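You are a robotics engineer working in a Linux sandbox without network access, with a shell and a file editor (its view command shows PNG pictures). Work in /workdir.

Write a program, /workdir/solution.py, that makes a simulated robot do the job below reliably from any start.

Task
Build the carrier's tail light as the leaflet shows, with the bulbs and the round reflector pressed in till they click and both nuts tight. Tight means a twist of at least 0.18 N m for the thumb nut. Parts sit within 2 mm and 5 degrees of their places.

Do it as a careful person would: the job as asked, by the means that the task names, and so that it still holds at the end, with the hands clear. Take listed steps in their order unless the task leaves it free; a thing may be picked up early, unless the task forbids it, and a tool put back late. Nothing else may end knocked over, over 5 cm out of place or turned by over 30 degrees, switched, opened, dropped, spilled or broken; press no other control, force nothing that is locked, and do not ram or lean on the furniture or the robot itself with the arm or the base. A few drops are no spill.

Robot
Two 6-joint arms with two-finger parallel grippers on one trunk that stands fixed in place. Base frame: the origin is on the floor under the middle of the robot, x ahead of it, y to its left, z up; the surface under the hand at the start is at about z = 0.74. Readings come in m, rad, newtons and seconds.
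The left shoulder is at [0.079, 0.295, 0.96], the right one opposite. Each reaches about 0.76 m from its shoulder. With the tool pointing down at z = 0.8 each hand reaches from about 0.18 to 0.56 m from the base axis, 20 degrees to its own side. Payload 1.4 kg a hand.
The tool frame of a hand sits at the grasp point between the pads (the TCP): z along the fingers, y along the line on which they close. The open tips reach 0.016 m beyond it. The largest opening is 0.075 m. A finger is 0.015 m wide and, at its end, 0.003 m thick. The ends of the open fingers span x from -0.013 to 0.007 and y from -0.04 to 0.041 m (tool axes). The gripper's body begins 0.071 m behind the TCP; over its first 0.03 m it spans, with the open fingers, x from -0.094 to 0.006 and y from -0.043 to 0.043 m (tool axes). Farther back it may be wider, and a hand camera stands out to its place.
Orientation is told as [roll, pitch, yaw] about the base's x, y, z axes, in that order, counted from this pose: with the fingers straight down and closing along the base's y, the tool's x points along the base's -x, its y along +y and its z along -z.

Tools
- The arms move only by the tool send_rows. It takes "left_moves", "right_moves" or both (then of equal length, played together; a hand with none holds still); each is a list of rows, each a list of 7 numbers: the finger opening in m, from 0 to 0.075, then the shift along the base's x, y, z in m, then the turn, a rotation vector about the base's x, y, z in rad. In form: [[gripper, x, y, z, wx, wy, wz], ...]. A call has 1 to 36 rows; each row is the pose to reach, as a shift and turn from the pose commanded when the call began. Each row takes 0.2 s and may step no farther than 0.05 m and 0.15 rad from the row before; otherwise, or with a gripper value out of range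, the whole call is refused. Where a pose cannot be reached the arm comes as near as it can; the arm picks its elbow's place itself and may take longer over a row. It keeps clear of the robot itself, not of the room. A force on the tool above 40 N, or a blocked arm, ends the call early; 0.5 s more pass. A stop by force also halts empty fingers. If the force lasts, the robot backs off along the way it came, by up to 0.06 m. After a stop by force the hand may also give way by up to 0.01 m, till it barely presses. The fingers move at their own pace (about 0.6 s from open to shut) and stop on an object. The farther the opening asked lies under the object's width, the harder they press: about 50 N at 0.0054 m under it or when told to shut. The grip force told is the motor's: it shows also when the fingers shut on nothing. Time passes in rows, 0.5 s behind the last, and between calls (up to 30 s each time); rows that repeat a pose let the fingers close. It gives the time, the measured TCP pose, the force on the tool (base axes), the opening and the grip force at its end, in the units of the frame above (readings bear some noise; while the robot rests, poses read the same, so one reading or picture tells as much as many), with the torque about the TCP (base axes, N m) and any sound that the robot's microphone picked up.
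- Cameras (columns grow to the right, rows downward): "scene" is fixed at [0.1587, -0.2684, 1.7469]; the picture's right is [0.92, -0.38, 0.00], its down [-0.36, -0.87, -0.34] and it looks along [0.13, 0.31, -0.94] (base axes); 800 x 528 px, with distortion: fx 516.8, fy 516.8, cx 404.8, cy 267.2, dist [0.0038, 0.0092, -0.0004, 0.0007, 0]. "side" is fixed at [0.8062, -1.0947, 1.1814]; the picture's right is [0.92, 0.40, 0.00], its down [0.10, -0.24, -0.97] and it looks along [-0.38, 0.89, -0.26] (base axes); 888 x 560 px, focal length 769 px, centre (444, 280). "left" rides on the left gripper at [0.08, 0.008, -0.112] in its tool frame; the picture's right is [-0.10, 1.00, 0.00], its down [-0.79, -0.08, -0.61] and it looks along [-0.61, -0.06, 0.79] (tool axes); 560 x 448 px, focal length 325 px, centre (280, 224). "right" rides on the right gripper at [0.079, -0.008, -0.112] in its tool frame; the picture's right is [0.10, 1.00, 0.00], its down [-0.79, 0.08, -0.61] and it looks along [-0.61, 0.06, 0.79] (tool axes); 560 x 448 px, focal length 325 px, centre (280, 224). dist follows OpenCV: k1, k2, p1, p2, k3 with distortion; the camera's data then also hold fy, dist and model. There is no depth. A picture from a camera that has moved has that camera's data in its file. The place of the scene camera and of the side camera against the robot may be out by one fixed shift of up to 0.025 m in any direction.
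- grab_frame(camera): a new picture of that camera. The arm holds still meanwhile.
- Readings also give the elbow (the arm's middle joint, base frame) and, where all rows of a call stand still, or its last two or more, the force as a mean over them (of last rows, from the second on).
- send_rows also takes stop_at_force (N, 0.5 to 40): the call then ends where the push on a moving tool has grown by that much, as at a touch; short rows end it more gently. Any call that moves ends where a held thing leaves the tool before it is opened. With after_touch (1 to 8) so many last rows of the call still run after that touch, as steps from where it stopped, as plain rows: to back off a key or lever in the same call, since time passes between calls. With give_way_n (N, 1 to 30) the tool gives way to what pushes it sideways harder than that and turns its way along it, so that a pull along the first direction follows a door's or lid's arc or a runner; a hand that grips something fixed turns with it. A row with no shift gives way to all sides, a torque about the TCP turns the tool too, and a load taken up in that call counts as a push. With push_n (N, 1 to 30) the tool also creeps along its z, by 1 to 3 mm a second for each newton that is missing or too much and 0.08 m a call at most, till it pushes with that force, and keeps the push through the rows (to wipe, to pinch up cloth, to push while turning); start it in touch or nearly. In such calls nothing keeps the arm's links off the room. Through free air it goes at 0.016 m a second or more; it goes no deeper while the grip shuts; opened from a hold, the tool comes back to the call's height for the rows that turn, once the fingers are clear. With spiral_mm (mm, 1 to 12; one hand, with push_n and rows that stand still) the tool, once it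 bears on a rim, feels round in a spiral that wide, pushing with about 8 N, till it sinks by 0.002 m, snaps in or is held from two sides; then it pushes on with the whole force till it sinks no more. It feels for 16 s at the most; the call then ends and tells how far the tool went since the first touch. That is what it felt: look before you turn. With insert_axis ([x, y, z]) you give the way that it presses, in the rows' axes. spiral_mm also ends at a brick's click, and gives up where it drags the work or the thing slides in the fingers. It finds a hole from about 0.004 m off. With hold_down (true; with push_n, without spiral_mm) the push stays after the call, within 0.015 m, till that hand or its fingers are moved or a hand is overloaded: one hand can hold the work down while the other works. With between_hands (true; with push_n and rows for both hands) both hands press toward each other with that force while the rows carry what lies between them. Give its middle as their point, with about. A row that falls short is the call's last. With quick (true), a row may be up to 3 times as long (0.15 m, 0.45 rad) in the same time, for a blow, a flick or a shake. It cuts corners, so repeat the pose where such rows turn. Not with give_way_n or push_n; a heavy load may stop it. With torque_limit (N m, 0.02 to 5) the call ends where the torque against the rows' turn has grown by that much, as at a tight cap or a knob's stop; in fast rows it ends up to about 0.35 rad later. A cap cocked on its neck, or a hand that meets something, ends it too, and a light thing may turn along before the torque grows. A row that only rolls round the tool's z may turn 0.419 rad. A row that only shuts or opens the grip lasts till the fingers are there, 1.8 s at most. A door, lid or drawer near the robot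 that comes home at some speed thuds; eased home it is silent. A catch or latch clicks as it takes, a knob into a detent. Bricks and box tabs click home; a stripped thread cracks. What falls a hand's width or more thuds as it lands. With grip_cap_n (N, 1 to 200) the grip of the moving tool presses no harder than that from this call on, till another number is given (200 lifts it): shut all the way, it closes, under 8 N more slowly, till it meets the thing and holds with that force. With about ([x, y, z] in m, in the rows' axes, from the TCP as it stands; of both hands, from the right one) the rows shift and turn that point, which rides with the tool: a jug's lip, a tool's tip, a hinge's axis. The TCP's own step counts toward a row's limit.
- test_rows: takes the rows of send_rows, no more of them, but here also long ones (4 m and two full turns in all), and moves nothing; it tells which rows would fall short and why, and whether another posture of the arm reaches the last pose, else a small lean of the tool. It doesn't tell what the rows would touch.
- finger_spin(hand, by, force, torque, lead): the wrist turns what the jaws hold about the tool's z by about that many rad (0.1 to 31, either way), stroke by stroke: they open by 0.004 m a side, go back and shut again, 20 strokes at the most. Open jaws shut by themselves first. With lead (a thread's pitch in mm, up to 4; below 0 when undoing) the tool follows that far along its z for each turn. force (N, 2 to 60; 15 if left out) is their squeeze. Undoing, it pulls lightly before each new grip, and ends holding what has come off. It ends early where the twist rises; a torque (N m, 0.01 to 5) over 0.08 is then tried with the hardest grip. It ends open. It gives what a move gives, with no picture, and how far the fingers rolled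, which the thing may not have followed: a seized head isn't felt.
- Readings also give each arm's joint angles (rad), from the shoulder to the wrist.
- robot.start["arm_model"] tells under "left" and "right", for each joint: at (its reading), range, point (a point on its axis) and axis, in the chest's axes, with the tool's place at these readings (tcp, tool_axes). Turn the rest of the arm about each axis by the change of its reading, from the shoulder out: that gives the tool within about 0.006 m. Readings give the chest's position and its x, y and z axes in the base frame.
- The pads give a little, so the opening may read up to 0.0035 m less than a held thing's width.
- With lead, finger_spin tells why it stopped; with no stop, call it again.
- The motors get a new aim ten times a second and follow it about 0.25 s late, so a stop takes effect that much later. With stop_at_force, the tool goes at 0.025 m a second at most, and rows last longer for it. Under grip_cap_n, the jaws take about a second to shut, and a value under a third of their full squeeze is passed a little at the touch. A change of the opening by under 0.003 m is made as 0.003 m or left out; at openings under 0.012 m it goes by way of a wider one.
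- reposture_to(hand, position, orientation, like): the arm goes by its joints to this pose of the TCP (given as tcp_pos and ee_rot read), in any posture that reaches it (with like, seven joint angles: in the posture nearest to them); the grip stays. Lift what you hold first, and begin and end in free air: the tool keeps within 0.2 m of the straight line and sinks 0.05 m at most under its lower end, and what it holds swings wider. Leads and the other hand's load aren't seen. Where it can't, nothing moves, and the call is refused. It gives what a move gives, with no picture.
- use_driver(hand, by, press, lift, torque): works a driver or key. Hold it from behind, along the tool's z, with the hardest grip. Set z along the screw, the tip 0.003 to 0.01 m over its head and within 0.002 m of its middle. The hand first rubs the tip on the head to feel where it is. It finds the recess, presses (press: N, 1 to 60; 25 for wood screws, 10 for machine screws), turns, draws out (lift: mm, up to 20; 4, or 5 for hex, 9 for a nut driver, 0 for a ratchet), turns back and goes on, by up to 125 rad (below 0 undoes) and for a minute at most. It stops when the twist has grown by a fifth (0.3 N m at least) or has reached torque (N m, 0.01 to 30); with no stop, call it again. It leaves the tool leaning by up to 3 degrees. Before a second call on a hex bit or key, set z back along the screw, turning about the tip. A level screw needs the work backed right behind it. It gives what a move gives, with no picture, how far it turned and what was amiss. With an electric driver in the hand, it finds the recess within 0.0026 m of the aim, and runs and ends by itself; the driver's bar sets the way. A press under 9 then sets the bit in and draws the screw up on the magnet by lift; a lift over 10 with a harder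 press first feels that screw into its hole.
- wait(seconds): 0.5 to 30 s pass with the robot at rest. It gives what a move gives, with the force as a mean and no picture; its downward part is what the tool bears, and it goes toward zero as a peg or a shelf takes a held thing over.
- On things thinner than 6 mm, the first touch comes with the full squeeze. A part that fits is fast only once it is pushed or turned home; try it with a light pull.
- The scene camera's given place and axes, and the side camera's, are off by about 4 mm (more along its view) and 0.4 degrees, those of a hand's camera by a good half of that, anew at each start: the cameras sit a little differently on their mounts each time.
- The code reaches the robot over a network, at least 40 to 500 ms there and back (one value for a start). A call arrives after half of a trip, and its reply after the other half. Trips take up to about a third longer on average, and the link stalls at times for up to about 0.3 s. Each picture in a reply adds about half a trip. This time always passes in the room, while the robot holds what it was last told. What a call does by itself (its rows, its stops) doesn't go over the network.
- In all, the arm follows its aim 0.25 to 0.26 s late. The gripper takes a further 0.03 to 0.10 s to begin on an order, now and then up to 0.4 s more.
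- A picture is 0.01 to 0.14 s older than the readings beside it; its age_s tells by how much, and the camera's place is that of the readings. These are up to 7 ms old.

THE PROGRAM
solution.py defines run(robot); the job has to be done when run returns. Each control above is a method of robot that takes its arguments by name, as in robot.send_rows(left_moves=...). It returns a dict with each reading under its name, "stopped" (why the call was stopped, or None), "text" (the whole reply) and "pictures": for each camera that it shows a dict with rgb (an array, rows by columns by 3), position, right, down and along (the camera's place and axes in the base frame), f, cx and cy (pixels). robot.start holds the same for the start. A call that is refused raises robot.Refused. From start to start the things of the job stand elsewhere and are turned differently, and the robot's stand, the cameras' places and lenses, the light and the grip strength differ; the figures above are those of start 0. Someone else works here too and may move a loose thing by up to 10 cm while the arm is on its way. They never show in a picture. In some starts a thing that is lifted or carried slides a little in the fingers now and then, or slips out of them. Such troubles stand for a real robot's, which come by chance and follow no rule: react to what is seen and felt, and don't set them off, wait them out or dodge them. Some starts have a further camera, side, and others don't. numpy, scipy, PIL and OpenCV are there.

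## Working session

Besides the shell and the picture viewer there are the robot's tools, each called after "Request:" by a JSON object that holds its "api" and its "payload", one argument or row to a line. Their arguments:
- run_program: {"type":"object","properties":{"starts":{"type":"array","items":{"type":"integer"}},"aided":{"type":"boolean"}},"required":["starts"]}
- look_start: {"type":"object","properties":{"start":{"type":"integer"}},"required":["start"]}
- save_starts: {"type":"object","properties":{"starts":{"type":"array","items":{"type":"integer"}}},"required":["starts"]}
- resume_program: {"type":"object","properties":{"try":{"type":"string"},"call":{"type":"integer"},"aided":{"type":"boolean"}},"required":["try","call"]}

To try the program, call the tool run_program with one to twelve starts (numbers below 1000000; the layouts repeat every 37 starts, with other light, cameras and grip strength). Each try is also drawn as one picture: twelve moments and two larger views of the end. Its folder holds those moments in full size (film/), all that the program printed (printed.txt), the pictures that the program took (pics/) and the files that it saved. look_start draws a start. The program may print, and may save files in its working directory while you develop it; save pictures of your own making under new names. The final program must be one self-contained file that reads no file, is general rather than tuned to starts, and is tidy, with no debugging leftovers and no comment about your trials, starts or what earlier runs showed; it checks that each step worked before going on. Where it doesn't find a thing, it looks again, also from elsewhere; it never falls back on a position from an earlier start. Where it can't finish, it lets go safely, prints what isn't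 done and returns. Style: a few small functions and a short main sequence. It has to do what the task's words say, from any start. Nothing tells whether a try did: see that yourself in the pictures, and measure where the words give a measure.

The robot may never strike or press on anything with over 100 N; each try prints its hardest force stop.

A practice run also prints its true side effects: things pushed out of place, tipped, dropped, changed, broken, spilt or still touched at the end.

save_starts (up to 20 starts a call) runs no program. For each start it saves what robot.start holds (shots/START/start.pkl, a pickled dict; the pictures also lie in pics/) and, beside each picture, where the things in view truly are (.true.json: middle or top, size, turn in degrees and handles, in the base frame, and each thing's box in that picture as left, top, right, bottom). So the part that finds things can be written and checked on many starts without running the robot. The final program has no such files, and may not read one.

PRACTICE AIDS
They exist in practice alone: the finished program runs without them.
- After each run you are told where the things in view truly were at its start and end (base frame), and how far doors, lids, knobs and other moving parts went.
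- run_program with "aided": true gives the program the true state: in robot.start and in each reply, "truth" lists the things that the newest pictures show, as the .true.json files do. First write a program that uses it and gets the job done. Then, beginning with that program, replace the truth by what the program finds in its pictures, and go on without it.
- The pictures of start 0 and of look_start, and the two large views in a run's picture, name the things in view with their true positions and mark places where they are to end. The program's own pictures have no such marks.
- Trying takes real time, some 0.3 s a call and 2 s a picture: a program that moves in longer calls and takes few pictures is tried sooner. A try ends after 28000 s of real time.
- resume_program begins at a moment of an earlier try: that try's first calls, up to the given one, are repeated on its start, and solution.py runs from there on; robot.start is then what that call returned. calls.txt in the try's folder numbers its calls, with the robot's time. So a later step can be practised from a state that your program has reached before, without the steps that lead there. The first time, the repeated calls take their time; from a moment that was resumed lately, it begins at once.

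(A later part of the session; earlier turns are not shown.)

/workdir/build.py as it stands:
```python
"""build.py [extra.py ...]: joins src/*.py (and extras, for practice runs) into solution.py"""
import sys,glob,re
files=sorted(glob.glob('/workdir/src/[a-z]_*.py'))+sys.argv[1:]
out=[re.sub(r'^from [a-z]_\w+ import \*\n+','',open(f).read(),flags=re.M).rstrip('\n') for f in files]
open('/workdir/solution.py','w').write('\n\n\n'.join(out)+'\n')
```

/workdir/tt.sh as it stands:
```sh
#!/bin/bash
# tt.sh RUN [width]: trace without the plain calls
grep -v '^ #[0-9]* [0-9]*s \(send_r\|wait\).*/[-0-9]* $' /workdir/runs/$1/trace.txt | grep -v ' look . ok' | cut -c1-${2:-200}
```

View /workdir/runs/040_start85/film.png

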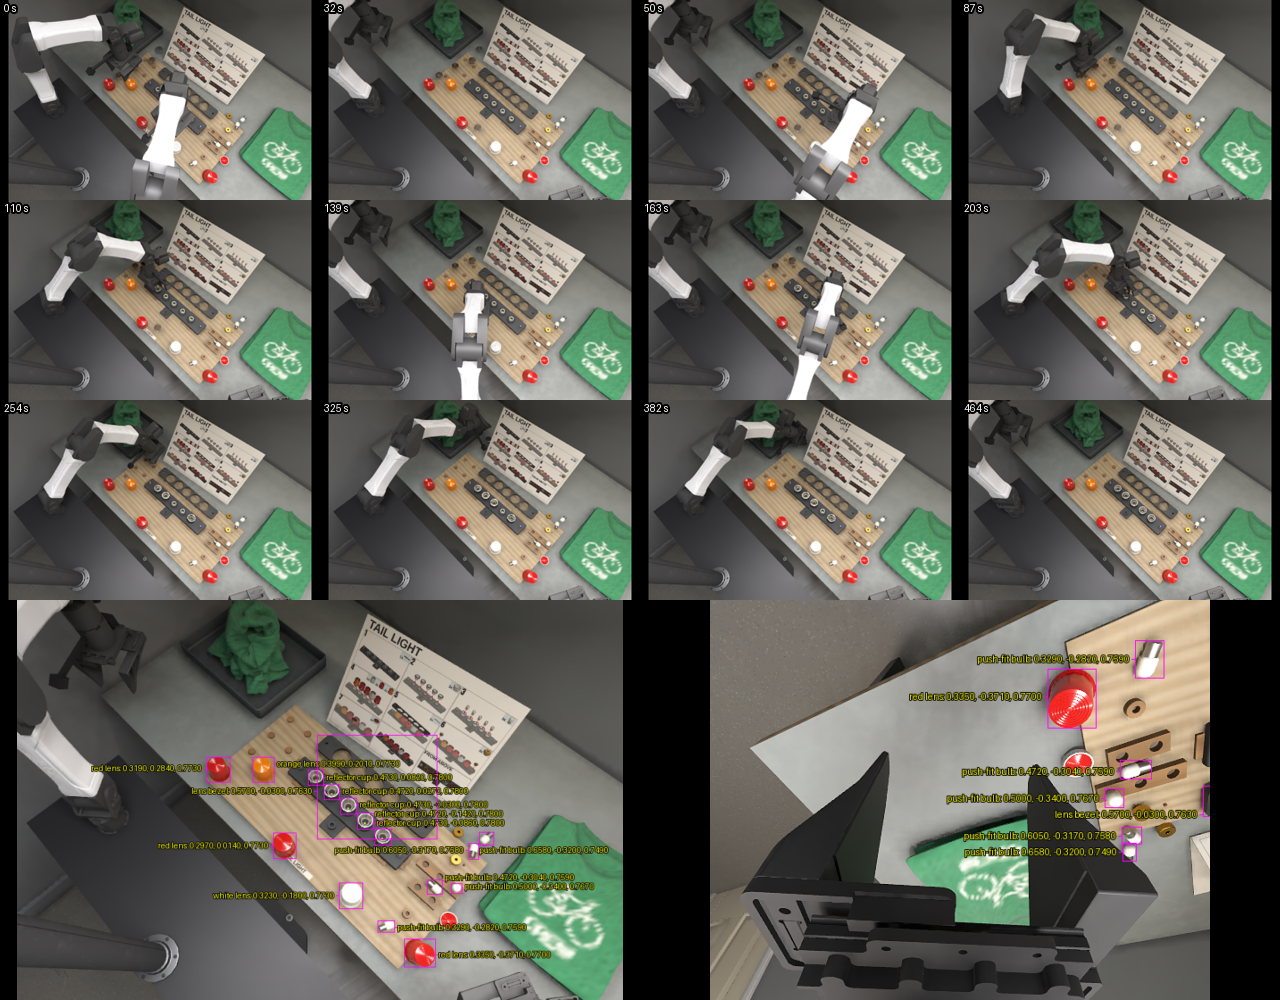

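```bash
cd /workdir
./py build.py dev/log.py dev/x.py && ./py -c "import solution"
```

```text
(no output)
```

Request:
{"api": "run_program", "payload": {
  "starts": [77,78,49,51,52,57,64,103,104,108],
  "aided": true
}}

```text
start 77: the program ran to its end; ended at 2271 s after 1693 calls; force stops 0; side effects: none; picture: runs/041_start77/film.png
truly, at the start (base frame, m): reflector cup middle [0.559, 0.297, 0.76], turned -59.0 degrees; orange lens middle [0.329, 0.202, 0.773], turned -90.0 degrees; reflector cup middle [0.623, 0.263, 0.756], turned 90.0 degrees; red lens middle [0.348, 0.122, 0.773], turned -111.0 degrees; reflector cup middle [0.491, 0.322, 0.76], turned -90.0 degrees; red lens middle [0.339, -0.16, 0.773], turned 83.0 degrees; reflector cup middle [0.444, 0.26, 0.76], turned -2.0 degrees; white lens middle [0.311, -0.049, 0.773], turned -122.0 degrees; reflector cup middle [0.411, 0.363, 0.756], turned -42.0 degrees; red lens middle [0.321, 0.322, 0.773], turned 163.0 degrees; lens bezel middle [0.57, 0.02, 0.763], turned -90.0 degrees; push-fit bulb middle [0.639, -0.245, 0.749], turned -9.0 degrees; push-fit bulb middle [0.529, -0.248, 0.758], turned 78.0 degrees; push-fit bulb middle [0.5, -0.29, 0.767], turned -90.0 degrees; push-fit bulb middle [0.354, 0.012, 0.758], turned 50.0 degrees; push-fit bulb middle [0.298, -0.247, 0.758], turned 60.0 degrees
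truly, at the end (base frame, m): reflector cup middle [0.474, 0.02, 0.78], turned -90.0 degrees; orange lens middle [0.474, 0.132, 0.787], turned -8.0 degrees; reflector cup middle [0.473, -0.092, 0.78], turned 49.0 degrees; red lens middle [0.474, 0.076, 0.787], turned 148.0 degrees; reflector cup middle [0.473, 0.076, 0.78], turned -120.0 degrees; red lens middle [0.473, -0.092, 0.787], turned -5.0 degrees; reflector cup middle [0.474, 0.132, 0.78], turned -71.0 degrees; white lens middle [0.473, -0.036, 0.787], turned 120.0 degrees; reflector cup middle [0.474, -0.037, 0.78], turned 103.0 degrees; red lens middle [0.473, 0.02, 0.787], turned -119.0 degrees; lens bezel middle [0.473, 0.019, 0.77], turned -90.0 degrees; push-fit bulb middle [0.473, 0.02, 0.787], turned -66.0 degrees; push-fit bulb middle [0.473, 0.076, 0.787], turned 53.0 degrees; push-fit bulb middle [0.473, -0.092, 0.787], turned -83.0 degrees; push-fit bulb middle [0.473, -0.036, 0.787], turned 3.0 degrees; push-fit bulb middle [0.473, 0.132, 0.787], turned -174.0 degrees
trying again: the bulb did not click
trying again: the fingers met something over the bulb
nut tightened with 0.38 N m
trying again: stopped in row 17 (left hand): the held thing left the tool; the commanded pose is now the measured one
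trying again: stopped in row 17 (left hand): the held thing left the tool; the commanded pose is now the measured one
nut tightened with 0.46 N m
the tail light is built

start 78: the program ran to its end; ended at 2754 s after 1647 calls; force stops 0; side effects: none; picture: runs/041_start78/film.png
truly, at the start (base frame, m): reflector cup middle [0.542, 0.313, 0.751], turned -96.0 degrees; orange lens middle [0.201, 0.423, 0.769], turned 121.0 degrees; reflector cup middle [0.601, 0.327, 0.751], turned 22.0 degrees; red lens middle [0.219, 0.118, 0.773], turned -15.0 degrees; reflector cup middle [0.336, 0.294, 0.76], turned 18.0 degrees; red lens middle [0.202, -0.096, 0.773], turned -54.0 degrees; reflector cup middle [0.227, 0.234, 0.76], turned -56.0 degrees; white lens middle [0.225, 0.006, 0.773], turned -4.0 degrees; reflector cup middle [0.281, 0.411, 0.756], turned -99.0 degrees; red lens middle [0.207, 0.313, 0.773], turned 56.0 degrees; lens bezel middle [0.47, 0.07, 0.763], turned -90.0 degrees; push-fit bulb middle [0.447, -0.159, 0.758], turned -44.0 degrees; push-fit bulb middle [0.4, -0.198, 0.767], turned -90.0 degrees; push-fit bulb middle [0.521, -0.213, 0.753], turned -25.0 degrees; push-fit bulb middle [0.316, -0.184, 0.758], turned -32.0 degrees; push-fit bulb middle [0.257, -0.273, 0.752], turned -63.0 degrees
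truly, at the end (base frame, m): reflector cup middle [0.373, 0.07, 0.78], turned -96.0 degrees; orange lens middle [0.373, 0.182, 0.787], turned 5.0 degrees; reflector cup middle [0.373, -0.042, 0.78], turned -37.0 degrees; red lens middle [0.373, 0.069, 0.787], turned -48.0 degrees; reflector cup middle [0.372, 0.182, 0.78], turned -2.0 degrees; red lens middle [0.373, -0.042, 0.787], turned -108.0 degrees; reflector cup middle [0.373, 0.126, 0.78], turned -65.0 degrees; white lens middle [0.373, 0.013, 0.787], turned -34.0 degrees; reflector cup middle [0.373, 0.014, 0.78], turned 158.0 degrees; red lens middle [0.373, 0.126, 0.787], turned 19.0 degrees; lens bezel middle [0.373, 0.069, 0.77], turned -90.0 degrees; push-fit bulb middle [0.373, 0.014, 0.787], turned -87.0 degrees; push-fit bulb middle [0.373, -0.042, 0.787], turned -68.0 degrees; push-fit bulb middle [0.373, 0.182, 0.787], turned 133.0 degrees; push-fit bulb middle [0.373, 0.126, 0.787], turned -71.0 degrees; push-fit bulb middle [0.373, 0.07, 0.787], turned -44.0 degrees
trying again: the bulb sits wrong in the hand
nut tightened with 0.49 N m
nut tightened with 0.36 N m
the tail light is built

start 49: the program ran to its end; ended at 2599 s after 1655 calls; force stops 0; side effects: none; picture: runs/041_start49/film.png
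truly, at the start (base frame, m): reflector cup middle [0.539, 0.372, 0.76], turned 165.0 degrees; orange lens middle [0.255, 0.2, 0.773], turned 72.0 degrees; reflector cup middle [0.641, 0.347, 0.751], turned -79.0 degrees; red lens middle [0.282, 0.105, 0.773], turned -80.0 degrees; reflector cup middle [0.441, 0.372, 0.76], turned -90.0 degrees; red lens middle [0.253, -0.248, 0.773], turned -52.0 degrees; reflector cup middle [0.441, 0.304, 0.76], turned -90.0 degrees; white lens middle [0.246, 0.009, 0.773], turned -106.0 degrees; reflector cup middle [0.374, 0.309, 0.76], turned 164.0 degrees; red lens middle [0.251, 0.359, 0.773], turned 124.0 degrees; lens bezel middle [0.52, 0.07, 0.763], turned -90.0 degrees; push-fit bulb middle [0.49, -0.171, 0.758], turned 42.0 degrees; push-fit bulb middle [0.557, -0.139, 0.758], turned -8.0 degrees; push-fit bulb middle [0.45, -0.24, 0.767], turned -90.0 degrees; push-fit bulb middle [0.239, -0.125, 0.758], turned -97.0 degrees; push-fit bulb middle [0.302, -0.102, 0.758], turned -1.0 degrees
truly, at the end (base frame, m): reflector cup middle [0.423, 0.015, 0.78], turned 124.0 degrees; orange lens middle [0.423, 0.183, 0.787], turned 20.0 degrees; reflector cup middle [0.423, -0.042, 0.78], turned -125.0 degrees; red lens middle [0.423, 0.127, 0.787], turned -66.0 degrees; reflector cup middle [0.423, 0.126, 0.78], turned -130.0 degrees; red lens middle [0.423, -0.041, 0.787], turned 32.0 degrees; reflector cup middle [0.423, 0.07, 0.78], turned -120.0 degrees; white lens middle [0.423, 0.015, 0.787], turned 6.0 degrees; reflector cup middle [0.422, 0.183, 0.78], turned 146.0 degrees; red lens middle [0.423, 0.071, 0.787], turned 14.0 degrees; lens bezel middle [0.422, 0.071, 0.77], turned 90.0 degrees; push-fit bulb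 middle [0.423, 0.07, 0.787], turned -127.0 degrees; push-fit bulb middle [0.423, 0.182, 0.787], turned -47.0 degrees; push-fit bulb middle [0.423, -0.042, 0.787], turned -31.0 degrees; push-fit bulb middle [0.423, 0.014, 0.787], turned -45.0 degrees; push-fit bulb middle [0.423, 0.126, 0.787], turned 42.0 degrees
nut tightened with 0.45 N m
trying again: a pose was out of reach
nut tightened with 0.43 N m
the tail light is built

start 51: the program ran to its end; ended at 2351 s after 1621 calls; force stops 0; side effects: none; picture: runs/041_start51/film.png
truly, at the start (base frame, m): reflector cup middle [0.677, 0.196, 0.751], turned -36.0 degrees; orange lens middle [0.296, 0.112, 0.773], turned -79.0 degrees; reflector cup middle [0.566, 0.187, 0.76], turned 129.0 degrees; red lens middle [0.317, -0.01, 0.773], turned -121.0 degrees; reflector cup middle [0.491, 0.222, 0.76], turned -90.0 degrees; red lens middle [0.325, -0.296, 0.773], turned -165.0 degrees; reflector cup middle [0.451, 0.162, 0.76], turned 26.0 degrees; white lens middle [0.341, -0.145, 0.773], turned -156.0 degrees; reflector cup middle [0.325, 0.247, 0.76], turned 88.0 degrees; red lens middle [0.395, 0.272, 0.769], turned -67.0 degrees; lens bezel middle [0.57, -0.08, 0.763], turned -90.0 degrees; push-fit bulb middle [0.6, -0.296, 0.758], turned 71.0 degrees; push-fit bulb middle [0.635, -0.366, 0.749], turned 85.0 degrees; push-fit bulb middle [0.5, -0.39, 0.767], turned -90.0 degrees; push-fit bulb middle [0.322, -0.369, 0.758], turned -155.0 degrees; push-fit bulb middle [0.46, -0.407, 0.758], turned -60.0 degrees
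truly, at the end (base frame, m): reflector cup middle [0.473, -0.192, 0.78], turned -87.0 degrees; orange lens middle [0.474, 0.033, 0.787], turned -165.0 degrees; reflector cup middle [0.473, -0.135, 0.78], turned 109.0 degrees; red lens middle [0.473, -0.079, 0.787], turned -50.0 degrees; reflector cup middle [0.473, -0.079, 0.78], turned -118.0 degrees; red lens middle [0.474, -0.191, 0.787], turned -144.0 degrees; reflector cup middle [0.473, 0.033, 0.78], turned -88.0 degrees; white lens middle [0.473, -0.135, 0.787], turned -114.0 degrees; reflector cup middle [0.473, -0.023, 0.78], turned -12.0 degrees; red lens middle [0.474, -0.023, 0.787], turned -134.0 degrees; lens bezel middle [0.474, -0.078, 0.77], turned -90.0 degrees; push-fit bulb middle [0.473, 0.033, 0.787], turned 154.0 degrees; push-fit bulb middle [0.473, -0.023, 0.787], turned 135.0 degrees; push-fit bulb middle [0.473, -0.191, 0.787], turned -90.0 degrees; push-fit bulb middle [0.473, -0.135, 0.787], turned -155.0 degrees; push-fit bulb middle [0.473, -0.079, 0.787], turned -125.0 degrees
trying again: stopped in row 1 (left hand): the arm was blocked; the commanded pose is now the measured one
nut tightened with 0.51 N m
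nut tightened with 0.34 N m
the tail light is built

start 52: the program ran to its end; ended at 2391 s after 1641 calls; force stops 0; side effects: none; picture: runs/041_start52/film.png
truly, at the start (base frame, m): reflector cup middle [0.424, 0.422, 0.76], turned -23.0 degrees; orange lens middle [0.313, 0.351, 0.773], turned 1.0 degrees; reflector cup middle [0.507, 0.366, 0.76], turned 113.0 degrees; red lens middle [0.215, 0.176, 0.773], turned -160.0 degrees; reflector cup middle [0.523, 0.448, 0.755], turned -80.0 degrees; red lens middle [0.205, -0.047, 0.773], turned 24.0 degrees; reflector cup middle [0.311, 0.462, 0.756], turned -29.0 degrees; white lens middle [0.203, 0.037, 0.773], turned 102.0 degrees; reflector cup middle [0.216, 0.323, 0.76], turned 92.0 degrees; red lens middle [0.229, 0.386, 0.773], turned -90.0 degrees; lens bezel middle [0.47, 0.12, 0.763], turned -90.0 degrees; push-fit bulb middle [0.489, -0.194, 0.758], turned 7.0 degrees; push-fit bulb middle [0.507, -0.092, 0.758], turned 48.0 degrees; push-fit bulb middle [0.4, -0.19, 0.767], turned -90.0 degrees; push-fit bulb middle [0.243, -0.25, 0.75], turned -138.0 degrees; push-fit bulb middle [0.367, -0.23, 0.749], turned -75.0 degrees
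truly, at the end (base frame, m): reflector cup middle [0.373, 0.232, 0.78], turned -55.0 degrees; orange lens middle [0.373, 0.232, 0.787], turned 40.0 degrees; reflector cup middle [0.373, 0.176, 0.78], turned 54.0 degrees; red lens middle [0.373, 0.176, 0.787], turned -159.0 degrees; reflector cup middle [0.372, 0.008, 0.78], turned -149.0 degrees; red lens middle [0.372, 0.008, 0.787], turned -26.0 degrees; white lens middle [0.373, 0.064, 0.787], turned 61.0 degrees; reflector cup middle [0.373, 0.119, 0.78], turned 42.0 degrees; red lens middle [0.372, 0.12, 0.787], turned -173.0 degrees; lens bezel middle [0.373, 0.119, 0.77], turned -90.0 degrees; push-fit bulb middle [0.372, 0.064, 0.787], turned 77.0 degrees; push-fit bulb middle [0.372, 0.176, 0.787], turned -85.0 degrees; push-fit bulb middle [0.372, 0.008, 0.787], turned -60.0 degrees; push-fit bulb middle [0.372, 0.232, 0.787], turned -46.0 degrees; push-fit bulb middle [0.372, 0.12, 0.787], turned 6.0 degrees; thumb nut middle [0.372, -0.048, 0.784], turned 150.0 degrees
nut tightened with 0.36 N m
nut tightened with 0.40 N m
the tail light is built

start 57: the program ran to its end; ended at 3366 s after 1853 calls; force stops 0; side effects: none; picture: runs/041_start57/film.png
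truly, at the start (base frame, m): reflector cup middle [0.513, 0.372, 0.76], turned -90.0 degrees; orange lens middle [0.246, 0.233, 0.773], turned 112.0 degrees; reflector cup middle [0.645, 0.326, 0.751], turned -84.0 degrees; red lens middle [0.291, 0.157, 0.773], turned 84.0 degrees; reflector cup middle [0.441, 0.372, 0.76], turned -90.0 degrees; red lens middle [0.254, 0.054, 0.773], turned 53.0 degrees; reflector cup middle [0.35, 0.295, 0.76], turned 10.0 degrees; white lens middle [0.263, -0.036, 0.773], turned -58.0 degrees; reflector cup middle [0.369, 0.372, 0.76], turned -90.0 degrees; red lens middle [0.257, 0.365, 0.773], turned -116.0 degrees; lens bezel middle [0.52, 0.07, 0.763], turned -90.0 degrees; push-fit bulb middle [0.572, -0.125, 0.749], turned 94.0 degrees; push-fit bulb middle [0.556, -0.183, 0.758], turned 118.0 degrees; push-fit bulb middle [0.578, -0.025, 0.749], turned -124.0 degrees; push-fit bulb middle [0.388, -0.309, 0.75], turned 108.0 degrees; push-fit bulb middle [0.287, -0.147, 0.758], turned 7.0 degrees
truly, at the end (base frame, m): reflector cup middle [0.424, 0.015, 0.78], turned -141.0 degrees; orange lens middle [0.423, 0.183, 0.787], turned 52.0 degrees; reflector cup middle [0.424, -0.042, 0.78], turned -127.0 degrees; red lens middle [0.424, 0.071, 0.787], turned 36.0 degrees; reflector cup middle [0.424, 0.127, 0.78], turned -124.0 degrees; red lens middle [0.424, 0.127, 0.787], turned 84.0 degrees; reflector cup middle [0.423, 0.182, 0.78], turned -9.0 degrees; white lens middle [0.423, 0.015, 0.787], turned 48.0 degrees; reflector cup middle [0.424, 0.07, 0.78], turned -140.0 degrees; red lens middle [0.424, -0.041, 0.787], turned 123.0 degrees; lens bezel middle [0.423, 0.07, 0.77], turned 90.0 degrees; push-fit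 bulb middle [0.423, 0.014, 0.787], turned -175.0 degrees; push-fit bulb middle [0.423, 0.126, 0.787], turned -92.0 degrees; push-fit bulb middle [0.423, 0.07, 0.787], turned -86.0 degrees; thumb nut middle [0.424, -0.098, 0.784], turned -86.0 degrees; thumb nut middle [0.423, 0.238, 0.784], turned 52.0 degrees
nut tightened with 0.39 N m
trying again: stopped in row 5 (right hand): the held thing left the tool; the commanded pose is now the measured one
nut tightened with 0.37 N m
the tail light is built

start 64: the program ran to its end; ended at 2520 s after 1636 calls; force stops 0; side effects: none; picture: runs/041_start64/film.png
truly, at the start (base frame, m): reflector cup middle [0.463, 0.272, 0.76], turned -90.0 degrees; orange lens middle [0.199, 0.141, 0.773], turned 100.0 degrees; reflector cup middle [0.523, 0.263, 0.755], turned -67.0 degrees; red lens middle [0.248, 0.072, 0.773], turned -177.0 degrees; reflector cup middle [0.302, 0.241, 0.76], turned -114.0 degrees; red lens middle [0.288, -0.375, 0.77], turned -84.0 degrees; reflector cup middle [0.391, 0.204, 0.76], turned -90.0 degrees; white lens middle [0.21, -0.174, 0.773], turned 169.0 degrees; reflector cup middle [0.31, 0.312, 0.756], turned -161.0 degrees; red lens middle [0.23, 0.217, 0.773], turned 2.0 degrees; lens bezel middle [0.47, -0.03, 0.763], turned -90.0 degrees; push-fit bulb middle [0.4, -0.256, 0.767], turned -90.0 degrees; push-fit bulb middle [0.532, -0.269, 0.749], turned -78.0 degrees; push-fit bulb middle [0.529, -0.316, 0.749], turned 80.0 degrees; push-fit bulb middle [0.237, -0.303, 0.758], turned 35.0 degrees; push-fit bulb middle [0.219, -0.374, 0.752], turned -113.0 degrees
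truly, at the end (base frame, m): reflector cup middle [0.374, 0.026, 0.78], turned -121.0 degrees; orange lens middle [0.374, 0.082, 0.787], turned 159.0 degrees; reflector cup middle [0.373, -0.085, 0.78], turned -107.0 degrees; red lens middle [0.373, 0.026, 0.787], turned -168.0 degrees; reflector cup middle [0.373, -0.03, 0.78], turned 125.0 degrees; red lens middle [0.373, -0.142, 0.787], turned -38.0 degrees; white lens middle [0.374, -0.086, 0.787], turned -121.0 degrees; reflector cup middle [0.374, -0.141, 0.78], turned 88.0 degrees; red lens middle [0.374, -0.03, 0.787], turned -120.0 degrees; lens bezel middle [0.373, -0.03, 0.77], turned -90.0 degrees; push-fit bulb middle [0.373, -0.141, 0.787], turned -79.0 degrees; push-fit bulb middle [0.373, -0.029, 0.787], turned -66.0 degrees; push-fit bulb middle [0.373, -0.085, 0.787], turned -74.0 degrees; push-fit bulb middle [0.374, 0.083, 0.787], turned -127.0 degrees; push-fit bulb middle [0.373, 0.027, 0.787], turned -146.0 degrees; thumb nut middle [0.373, -0.197, 0.784], turned -123.0 degrees
trying again: the lens is not where it was
nut tightened with 0.34 N m
nut tightened with 0.45 N m
trying again: the reflector is not where it was
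the tail light is built

start 103: the program ran to its end; ended at 2678 s after 1845 calls; force stops 0; side effects: none; picture: runs/041_start103/film.png
truly, at the start (base frame, m): reflector cup middle [0.726, 0.301, 0.751], turned 116.0 degrees; orange lens middle [0.296, 0.008, 0.773], turned 73.0 degrees; reflector cup middle [0.586, 0.342, 0.76], turned 13.0 degrees; red lens middle [0.296, 0.143, 0.773], turned 96.0 degrees; reflector cup middle [0.426, 0.263, 0.76], turned -9.0 degrees; red lens middle [0.312, -0.155, 0.773], turned 22.0 degrees; reflector cup middle [0.296, 0.37, 0.757], turned -157.0 degrees; white lens middle [0.306, -0.082, 0.773], turned 178.0 degrees; reflector cup middle [0.45, 0.372, 0.751], turned -46.0 degrees; red lens middle [0.31, 0.269, 0.773], turned -9.0 degrees; lens bezel middle [0.57, 0.02, 0.763], turned -90.0 degrees; push-fit bulb middle [0.634, -0.195, 0.749], turned 76.0 degrees; push-fit bulb middle [0.588, -0.263, 0.759], turned 12.0 degrees; push-fit bulb middle [0.539, -0.251, 0.758], turned 138.0 degrees; push-fit bulb middle [0.473, -0.372, 0.75], turned 115.0 degrees; push-fit bulb middle [0.286, -0.23, 0.758], turned 171.0 degrees
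truly, at the end (base frame, m): orange lens middle [0.474, 0.132, 0.787], turned 32.0 degrees; reflector cup middle [0.474, 0.076, 0.78], turned -28.0 degrees; red lens middle [0.474, 0.076, 0.787], turned 7.0 degrees; reflector cup middle [0.474, 0.132, 0.78], turned -61.0 degrees; red lens middle [0.473, -0.091, 0.787], turned 78.0 degrees; white lens middle [0.473, -0.036, 0.787], turned 57.0 degrees; reflector cup middle [0.474, 0.02, 0.78], turned -71.0 degrees; red lens middle [0.474, 0.02, 0.787], turned 81.0 degrees; lens bezel middle [0.474, 0.021, 0.77], turned -90.0 degrees; push-fit bulb middle [0.473, -0.092, 0.787], turned -3.0 degrees; push-fit bulb middle [0.473, 0.076, 0.787], turned 93.0 degrees; push-fit bulb middle [0.473, -0.036, 0.787], turned 38.0 degrees; push-fit bulb middle [0.473, 0.02, 0.787], turned 126.0 degrees; push-fit bulb middle [0.474, 0.132, 0.787], turned 5.0 degrees; thumb nut middle [0.473, -0.148, 0.784], turned 51.0 degrees; thumb nut middle [0.474, 0.188, 0.784], turned 5.0 degrees
trying again: the bulb sits wrong in the hand
nut tightened with 0.38 N m
trying again: stopped in row 17 (left hand): the held thing left the tool; the commanded pose is now the measured one
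trying again: stopped in row 17 (left hand): the held thing left the tool; the commanded pose is now the measured one
nut tightened with 0.39 N m
the tail light is built

start 104: the program ran to its end; ended at 2233 s after 1680 calls; force stops 0; side effects: none; picture: runs/041_start104/film.png
truly, at the start (base frame, m): reflector cup middle [0.724, 0.253, 0.751], turned -118.0 degrees; orange lens middle [0.329, 0.152, 0.773], turned -90.0 degrees; reflector cup middle [0.525, 0.213, 0.76], turned -158.0 degrees; red lens middle [0.33, -0.038, 0.773], turned 128.0 degrees; reflector cup middle [0.491, 0.272, 0.76], turned -90.0 degrees; red lens middle [0.323, -0.383, 0.769], turned -153.0 degrees; reflector cup middle [0.449, 0.219, 0.76], turned 100.0 degrees; white lens middle [0.316, -0.142, 0.773], turned 6.0 degrees; reflector cup middle [0.419, 0.272, 0.76], turned -90.0 degrees; red lens middle [0.344, 0.259, 0.773], turned 57.0 degrees; lens bezel middle [0.57, -0.03, 0.763], turned -90.0 degrees; push-fit bulb middle [0.5, -0.256, 0.767], turned -90.0 degrees; push-fit bulb middle [0.5, -0.298, 0.767], turned -90.0 degrees; push-fit bulb middle [0.631, -0.27, 0.749], turned 12.0 degrees; push-fit bulb middle [0.462, -0.249, 0.758], turned -34.0 degrees; push-fit bulb middle [0.368, -0.237, 0.758], turned -154.0 degrees
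truly, at the end (base frame, m): orange lens middle [0.474, 0.083, 0.787], turned 31.0 degrees; reflector cup middle [0.473, -0.085, 0.78], turned 173.0 degrees; red lens middle [0.474, -0.141, 0.787], turned 139.0 degrees; reflector cup middle [0.474, -0.03, 0.78], turned -120.0 degrees; red lens middle [0.474, -0.029, 0.787], turned 145.0 degrees; reflector cup middle [0.474, 0.082, 0.78], turned -24.0 degrees; white lens middle [0.474, -0.086, 0.787], turned 86.0 degrees; reflector cup middle [0.474, 0.026, 0.78], turned 120.0 degrees; red lens middle [0.474, 0.026, 0.787], turned -83.0 degrees; lens bezel middle [0.474, -0.029, 0.77], turned -90.0 degrees; push-fit bulb middle [0.473, -0.142, 0.787], turned -88.0 degrees; push-fit bulb middle [0.474, -0.086, 0.787], turned -39.0 degrees; push-fit bulb middle [0.474, 0.026, 0.787], turned -97.0 degrees; push-fit bulb middle [0.474, -0.03, 0.787], turned 112.0 degrees; push-fit bulb middle [0.474, 0.082, 0.787], turned 174.0 degrees; thumb nut middle [0.474, 0.138, 0.784], turned -3.0 degrees
nut tightened with 0.34 N m
nut tightened with 0.42 N m
the tail light is built

start 108: the program ran to its end; ended at 1465 s after 815 calls; force stops 0; side effects: none; picture: runs/041_start108/film.png
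truly, at the start (base frame, m): reflector cup middle [0.516, 0.261, 0.76], turned 95.0 degrees; orange lens middle [0.43, 0.218, 0.773], turned 92.0 degrees; reflector cup middle [0.635, 0.218, 0.751], turned 179.0 degrees; red lens middle [0.315, 0.058, 0.773], turned -118.0 degrees; reflector cup middle [0.346, 0.32, 0.757], turned -172.0 degrees; red lens middle [0.308, -0.251, 0.773], turned 8.0 degrees; reflector cup middle [0.432, 0.311, 0.756], turned 64.0 degrees; white lens middle [0.312, -0.129, 0.773], turned -76.0 degrees; reflector cup middle [0.333, -0.044, 0.76], turned -14.0 degrees; red lens middle [0.329, 0.236, 0.773], turned -90.0 degrees; lens bezel middle [0.57, -0.03, 0.763], turned -90.0 degrees; push-fit bulb middle [0.532, -0.248, 0.759], turned -49.0 degrees; push-fit bulb middle [0.571, -0.337, 0.759], turned 101.0 degrees; push-fit bulb middle [0.634, -0.265, 0.749], turned 1.0 degrees; push-fit bulb middle [0.283, -0.184, 0.758], turned 66.0 degrees; push-fit bulb middle [0.378, -0.348, 0.758], turned -54.0 degrees
truly, at the end (base frame, m): reflector cup middle [0.473, 0.082, 0.78], turned 76.0 degrees; orange lens middle [0.43, 0.218, 0.773], turned 92.0 degrees; reflector cup middle [0.474, -0.03, 0.78], turned 148.0 degrees; red lens middle [0.315, 0.058, 0.773], turned -118.0 degrees; reflector cup middle [0.346, 0.32, 0.757], turned -172.0 degrees; red lens middle [0.308, -0.251, 0.773], turned 8.0 degrees; reflector cup middle [0.473, 0.027, 0.78], turned 13.0 degrees; white lens middle [0.312, -0.129, 0.773], turned -76.0 degrees; reflector cup middle [0.473, -0.141, 0.78], turned -14.0 degrees; red lens middle [0.329, 0.236, 0.773], turned -90.0 degrees; lens bezel middle [0.57, -0.03, 0.763], turned -90.0 degrees; push-fit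 bulb middle [0.532, -0.248, 0.759], turned -49.0 degrees; push-fit bulb middle [0.571, -0.337, 0.759], turned 101.0 degrees; push-fit bulb middle [0.634, -0.265, 0.749], turned 1.0 degrees; push-fit bulb middle [0.284, -0.184, 0.759], turned 66.0 degrees; push-fit bulb middle [0.378, -0.348, 0.759], turned -54.0 degrees
trying again: the fingers missed the cup
trying again: the cup is not where it was
trying again: the fingers missed the cup
trying again: the fingers missed the cup
trying again: the cup is out of reach
trying again: the cup is out of reach
trying again: the cup is out of reach
trying again: the cup is out of reach
trying again: the cup is out of reach
trying again: the cup is out of reach
trying again: the cup is out of reach
trying again: the cup is out of reach
trying again: the cup is out of reach
trying again: the cup is out of reach
trying again: the cup is not where it was
trying again: the fingers missed the cup
trying again: the fingers missed the cup
trying again: the fingers missed the cup
trying again: the cup is out of reach
trying again: the cup is out of reach
trying again: the cup is out of reach
trying again: the fingers missed the cup
trying again: the cup is not where it was
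trying again: the fingers missed the cup
trying again: the cup is out of reach
not done: cup, bulb, bulb, bulb, bulb, bulb, lens, lens, lens, lens, lens, bezel, nut, nut, reflector
```

```bash
cd /workdir
ls runs | tail -11; ./tt.sh 041_start108 | cut -c1-230 | grep -v " look " | sed -n 1,200p | tail -130
```

```text
040_start85
041_start103
041_start104
041_start108
041_start49
041_start51
041_start52
041_start57
041_start64
041_start77
041_start78
FIND False
   EXAMINE FAILED cup chrome [86.8 294.8 764.9] tilt 72 belief 0.12 moved 8.9 []
   EXAMINE FAILED cup chrome [92.0 227.3 765.9] tilt 76 belief 0.14 moved 8.2 []
   EXAMINE FAILED cup chrome [-126.0 350.2 757.3] tilt 70 belief 0.22 moved 1.0 ['cup[-127.0 350.0 757.0] t76 z[0.729, 0.785]']
   EXAMINE FAILED cup chrome [-58.9 302.6 765.7] tilt 27 belief 0.11 moved 11.1 []
   EXAMINE FAILED cup chrome [19.9 233.9 766.3] tilt 23 belief 0.14 moved 6.7 []
FOUND missing [('cup', 'chrome')]
   DOUBT cup [0.0 -56.0 780.0] []
   examined cup chrome [-6.5 -54.3 773.6] tilt 0 belief 0.31 moved 9.3 []
PLAN cup[-6.5 -54.3 762.6] ax(-0.0 -0.0) chrome -> cup[0.0 -56.0 769.0] ax(0.0 0.0) right cost 0.3 lean -10 width 37 tool z [0.17, 0.0, -0.98]
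   hover belief cup 0.21 [-5.1 -54.5 773.6]
   approached [-5.3 -54.5 776.5] miss [0.1 -0.1 -2.7]
PRINT trying again: the fingers missed the cup
CHECKPOINT 435 cup1 cpu 56
   examined cup chrome [-0.3 -55.0 777.2] tilt 19 belief 0.38 moved 7.2 []
   examined bezel  [96.9 -0.0 763.0] tilt 0 belief 0.59 moved 0.6 ['bezel[97.0 0.0 763.0] t0 z[0.759, 0.768]']
PLAN cup[2.9 -56.7 766.8] ax(-17.1 8.6) chrome -> cup[0.0 -56.0 769.0] ax(0.0 0.0) right cost 0.2 lean 0 width 37 tool z [0.29, -0.15, -0.94]
   DOUBT cup [-0.3 -55.0 777.2] []
   hover belief cup 0.05 [0.1 -55.9 777.2]
PRINT trying again: the cup is not where it was
CHECKPOINT 456 cup1 cpu 59
   DOUBT cup [-0.3 -55.0 777.2] []
   examined cup chrome [-2.4 -53.6 773.9] tilt 0 belief 0.34 moved 4.1 []
   examined bezel  [96.8 -0.1 762.9] tilt 0 belief 0.57 moved 0.1 ['bezel[97.0 0.0 763.0] t0 z[0.759, 0.768]']
PLAN cup[-2.4 -53.6 762.9] ax(-0.0 0.1) chrome -> cup[0.0 -56.0 769.0] ax(0.0 0.0) right cost 0.3 lean 5 width 37 tool z [-0.01, 0.08, -1.0]
   hover belief cup 0.18 [-2.7 -51.7 773.9]
   approached [-3.0 -50.4 777.0] miss [0.3 0.0 1.3]
PRINT trying again: the fingers missed the cup
CHECKPOINT 484 cup1 cpu 62
   examined cup chrome [-0.3 -55.0 776.8] tilt 17 belief 0.38 moved 3.9 []
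   examined bezel  [97.0 -0.1 762.9] tilt 0 belief 0.57 moved 0.2 ['bezel[97.0 0.0 763.0] t0 z[0.759, 0.768]']
PLAN cup[2.5 -56.5 766.3] ax(-14.7 7.8) chrome -> cup[0.0 -56.0 769.0] ax(0.0 0.0) right cost 0.2 lean -5 width 37 tool z [0.34, -0.14, -0.93]
   DOUBT cup [-0.3 -55.0 776.8] []
   hover belief cup 0.11 [-0.2 -55.1 776.8]
   approached [-1.5 -54.7 779.5] miss [0.3 -0.1 -0.7]
PRINT trying again: the fingers missed the cup
CHECKPOINT 514 cup1 cpu 66
   DOUBT cup [-0.3 -55.0 776.8] []
   examined cup chrome [-0.0 -55.5 773.1] tilt 180 belief 0.35 moved 3.8 []
   examined bezel  [97.1 -0.1 762.9] tilt 0 belief 0.57 moved 0.1 ['bezel[97.0 0.0 763.0] t0 z[0.759, 0.768]']
PLAN cup[-0.0 -55.5 784.1] ax(-0.0 -0.0) chrome -> cup[-0.0 -55.5 784.1] ax(-0.0 -0.0) left cost inf lean 180 width 37 tool z [-0.0, -0.0, -1.0]
PRINT trying again: the cup is out of reach
CHECKPOINT 530 cup1 cpu 74
   examined cup chrome [0.1 -55.7 772.9] tilt 180 belief 0.42 moved 0.3 []
   examined bulb white [59.0 -218.4 758.9] tilt 89 belief 0.61 moved 0.1 ['bulb[59.0 -218.0 759.0] t90 z[0.748, 0.769]']
PLAN cup[0.0 -55.7 783.9] ax(0.1 -0.0) chrome -> cup[0.0 -55.7 783.9] ax(0.1 -0.0) left cost inf lean 180 width 37 tool z [0.0, -0.0, -1.0]
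PRINT trying again: the cup is out of reach
CHECKPOINT 538 cup1 cpu 82
   examined cup chrome [0.1 -55.9 772.7] tilt 180 belief 0.43 moved 0.3 []
   examined nut brass [146.2 -292.9 749.0] tilt 0 belief 0.71 moved 0.6 []
PLAN cup[0.1 -55.9 783.7] ax(0.2 0.0) chrome -> cup[0.1 -55.9 783.7] ax(0.2 0.0) left cost inf lean 180 width 37 tool z [0.0, 0.0, -1.0]
PRINT trying again: the cup is out of reach
CHECKPOINT 546 cup1 cpu 88
   examined cup chrome [0.3 -55.8 773.9] tilt 180 belief 0.34 moved 1.2 []
   examined nut brass [146.1 -293.1 749.1] tilt 0 belief 0.67 moved 0.2 []
PLAN cup[0.4 -55.8 784.9] ax(-0.4 0.1) chrome -> cup[0.4 -55.8 784.9] ax(-0.4 0.1) left cost inf lean 180 width 37 tool z [-0.01, 0.0, -1.0]
PRINT trying again: the cup is out of reach
CHECKPOINT 554 cup1 cpu 96
   examined cup chrome [0.2 -55.8 773.8] tilt 180 belief 0.32 moved 0.2 []
   examined nut brass [146.2 -292.9 749.1] tilt 0 belief 0.71 moved 0.2 []
PLAN cup[0.2 -55.9 784.8] ax(-0.2 0.3) chrome -> cup[0.2 -55.9 784.8] ax(-0.2 0.3) left cost inf lean 180 width 37 tool z [-0.0, 0.01, -1.0]
PRINT trying again: the cup is out of reach
CHECKPOINT 562 cup1 cpu 103
   examined cup chrome [0.3 -55.6 774.1] tilt 179 belief 0.33 moved 0.3 []
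   examined nut brass [146.2 -293.0 749.1] tilt 0 belief 0.69 moved 0.1 []
PLAN cup[0.4 -55.7 785.1] ax(-0.5 0.2) chrome -> cup[0.4 -55.7 785.1] ax(-0.5 0.2) left cost inf lean 180 width 37 tool z [-0.01, 0.0, -1.0]
PRINT trying again: the cup is out of reach
CHECKPOINT 570 cup1 cpu 110
   examined cup chrome [0.3 -55.6 774.1] tilt 179 belief 0.31 moved 0.1 []
   examined nut brass [146.2 -292.9 749.1] tilt 0 belief 0.67 moved 0.1 []
PLAN cup[0.4 -55.6 785.1] ax(-0.6 0.1) chrome -> cup[0.4 -55.6 785.1] ax(-0.6 0.1) left cost inf lean 180 width 37 tool z [-0.01, 0.0, -1.0]
PRINT trying again: the cup is out of reach
CHECKPOINT 578 cup1 cpu 118
   examined cup chrome [0.2 -55.7 773.7] tilt 180 belief 0.35 moved 0.3 []
   examined nut brass [146.2 -292.9 749.2] tilt 0 belief 0.67 moved 0.1 []
PLAN cup[0.3 -55.7 784.7] ax(-0.1 0.1) chrome -> cup[0.3 -55.7 784.7] ax(-0.1 0.1) left cost inf lean 180 width 37 tool z [-0.0, 0.0, -1.0]
PRINT trying again: the cup is out of reach
CHECKPOINT 586 cup1 cpu 125
   examined cup chrome [0.2 -55.8 773.7] tilt 180 belief 0.33 moved 0.1 []
   examined nut brass [146.1 -293.0 749.0] tilt 0 belief 0.67 moved 0.3 []
PLAN cup[0.1 -55.8 784.7] ax(0.0 0.2) chrome -> cup[0.1 -55.8 784.7] ax(0.0 0.2) left cost inf lean 180 width 37 tool z [0.0, 0.0, -1.0]
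PRINT trying again: the cup is out of reach
CHECKPOINT 594 cup1 cpu 133
   examined cup chrome [0.4 -55.6 774.0] tilt 179 belief 0.32 moved 0.4 []
   examined nut brass [146.1 -293.0 749.0] tilt 0 belief 0.69 moved 0.0 []
PLAN cup[0.5 -55.6 785.0] ax(-0.5 -0.0) chrome -> cup[0.5 -55.6 785.0] ax(-0.5 -0.0) left cost inf lean 180 width 37 tool z [-0.01, -0.0, -1.0]
PRINT trying again: the cup is out of reach
CHECKPOINT 602 cup1 cpu 140
   examined cup chrome [0.8 -54.5 777.2] tilt 18 belief 0.34 moved 3.4 []
   examined nut brass [146.3 -292.9 749.0] tilt 0 belief 0.70 moved 0.2 []
PLAN cup[4.0 -55.7 766.8] ax(-17.0 6.1) chrome -> cup[0.0 -56.0 769.0] ax(0.0 0.0) right cost 0.2 lean 0 width 37 tool z [0.29, -0.11, -0.95]
   DOUBT cup [0.8 -54.5 777.2] []
   hover belief cup 0.09 [2.2 -53.8 777.2]
PRINT trying again: the cup is not where it was
CHECKPOINT 614 cup1 cpu 141
   DOUBT cup [0.8 -54.5 777.2] []
   examined cup chrome [-0.2 -54.9 776.4] tilt 16 belief 0.36 moved 1.3 []
   examined bezel  [96.9 -0.3 762.7] tilt 0 belief 0.59 moved 0.4 ['bezel[97.0 0.0 763.0] t0 z[0.759, 0.768]']
PLAN cup[2.4 -56.2 765.8] ax(-13.7 7.1) chrome -> cup[0.0 -56.0 769.0] ax(0.0 0.0) right cost 0.2 lean 0 width 37 tool z [0.24, -0.12, -0.96]
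   DOUBT cup [-0.2 -54.9 776.4] []
   hover belief cup 0.12 [-1.0 -54.3 776.4]
   approached [-2.4 -53.2 779.0] miss [-0.3 -0.2 -0.1]
PRINT trying again: the fingers missed the cup
CHECKPOINT 647 cup1 cpu 145
   DOUBT cup [-0.2 -54.9 776.4] []
   examined cup chrome [-0.3 -55.0 776.0] tilt 14 belief 0.38 moved 0.5 []
   examined bezel  [97.0 -0.1 762.6] tilt 0 belief 0.60 moved 0.2 ['bezel[97.0 0.0 763.0] t0 z[0.759, 0.768]']
PLAN cup[2.1 -56.3 765.3] ax(-12.4 7.1) chrome -> cup[0.0 -56.0 769.0] ax(0.0 0.0) right cost 0.3 lean -10 width 37 tool z [0.16, 0.04, -0.99]
   hover belief cup 0.11 [-0.2 -54.8 776.0]
   approached [-0.8 -54.6 778.8] miss [0.4 0.3 0.2]
PRINT trying again: the fingers missed the cup
CHECKPOINT 682 cup1 cpu 148
   examined cup chrome [1.6 -54.7 777.8] tilt 24 belief 0.38 moved 2.6 []
PLAN cup[0.8 -50.3 767.7] ax(4.3 -23.5) chrome -> cup[0.0 -56.0 769.0] ax(0.0 0.0) right cost 0.3 lean -10 width 37 tool z [-0.08, 0.23, -0.97]
   hover belief cup 0.15 [1.6 -54.3 777.8]
   approached [1.8 -55.3 780.5] miss [-0.4 0.3 -0.6]
PRINT trying again: the fingers missed the cup
CHECKPOINT 700 cup1 cpu 149
   examined cup chrome [0.4 -55.6 773.4] tilt 180 belief 0.39 moved 4.6 []
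   examined bezel  [96.9 0.0 762.9] tilt 0 belief 0.59 moved 0.4 ['bezel[97.0 0.0 763.0] t0 z[0.759, 0.768]']
PLAN cup[0.5 -55.6 784.4] ax(-0.3 -0.0) chrome -> cup[0.5 -55.6 784.4] ax(-0.3 -0.0) left cost inf lean 180 width 37 tool z [-0.0, -0.0, -1.0]
PRINT trying again: the cup is out of reach
CHECKPOINT 715 cup1 cpu 158
   examined cup chrome [0.2 -55.9 773.3] tilt 179 belief 0.40 moved 0.4 []
   examined bulb white [58.9 -218.3 758.7] tilt 88 belief 0.60 moved 0.2 ['bulb[59.0 -218.0 759.0] t90 z[0.748, 0.769]']
PLAN cup[0.3 -55.8 784.3] ax(-0.5 -0.4) chrome -> cup[0.3 -55.8 784.3] ax(-0.5 -0.4) left cost inf lean 180 width 37 tool z [-0.01, -0.01, -1.0]
PRINT trying again: the cup is out of reach
CHECKPOINT 723 cup1 cpu 165
   examined cup chrome [0.3 -55.9 773.2] tilt 179 belief 0.40 moved 0.1 []
   examined nut brass [146.2 -293.0 749.0] tilt 0 belief 0.69 moved 0.1 []
```

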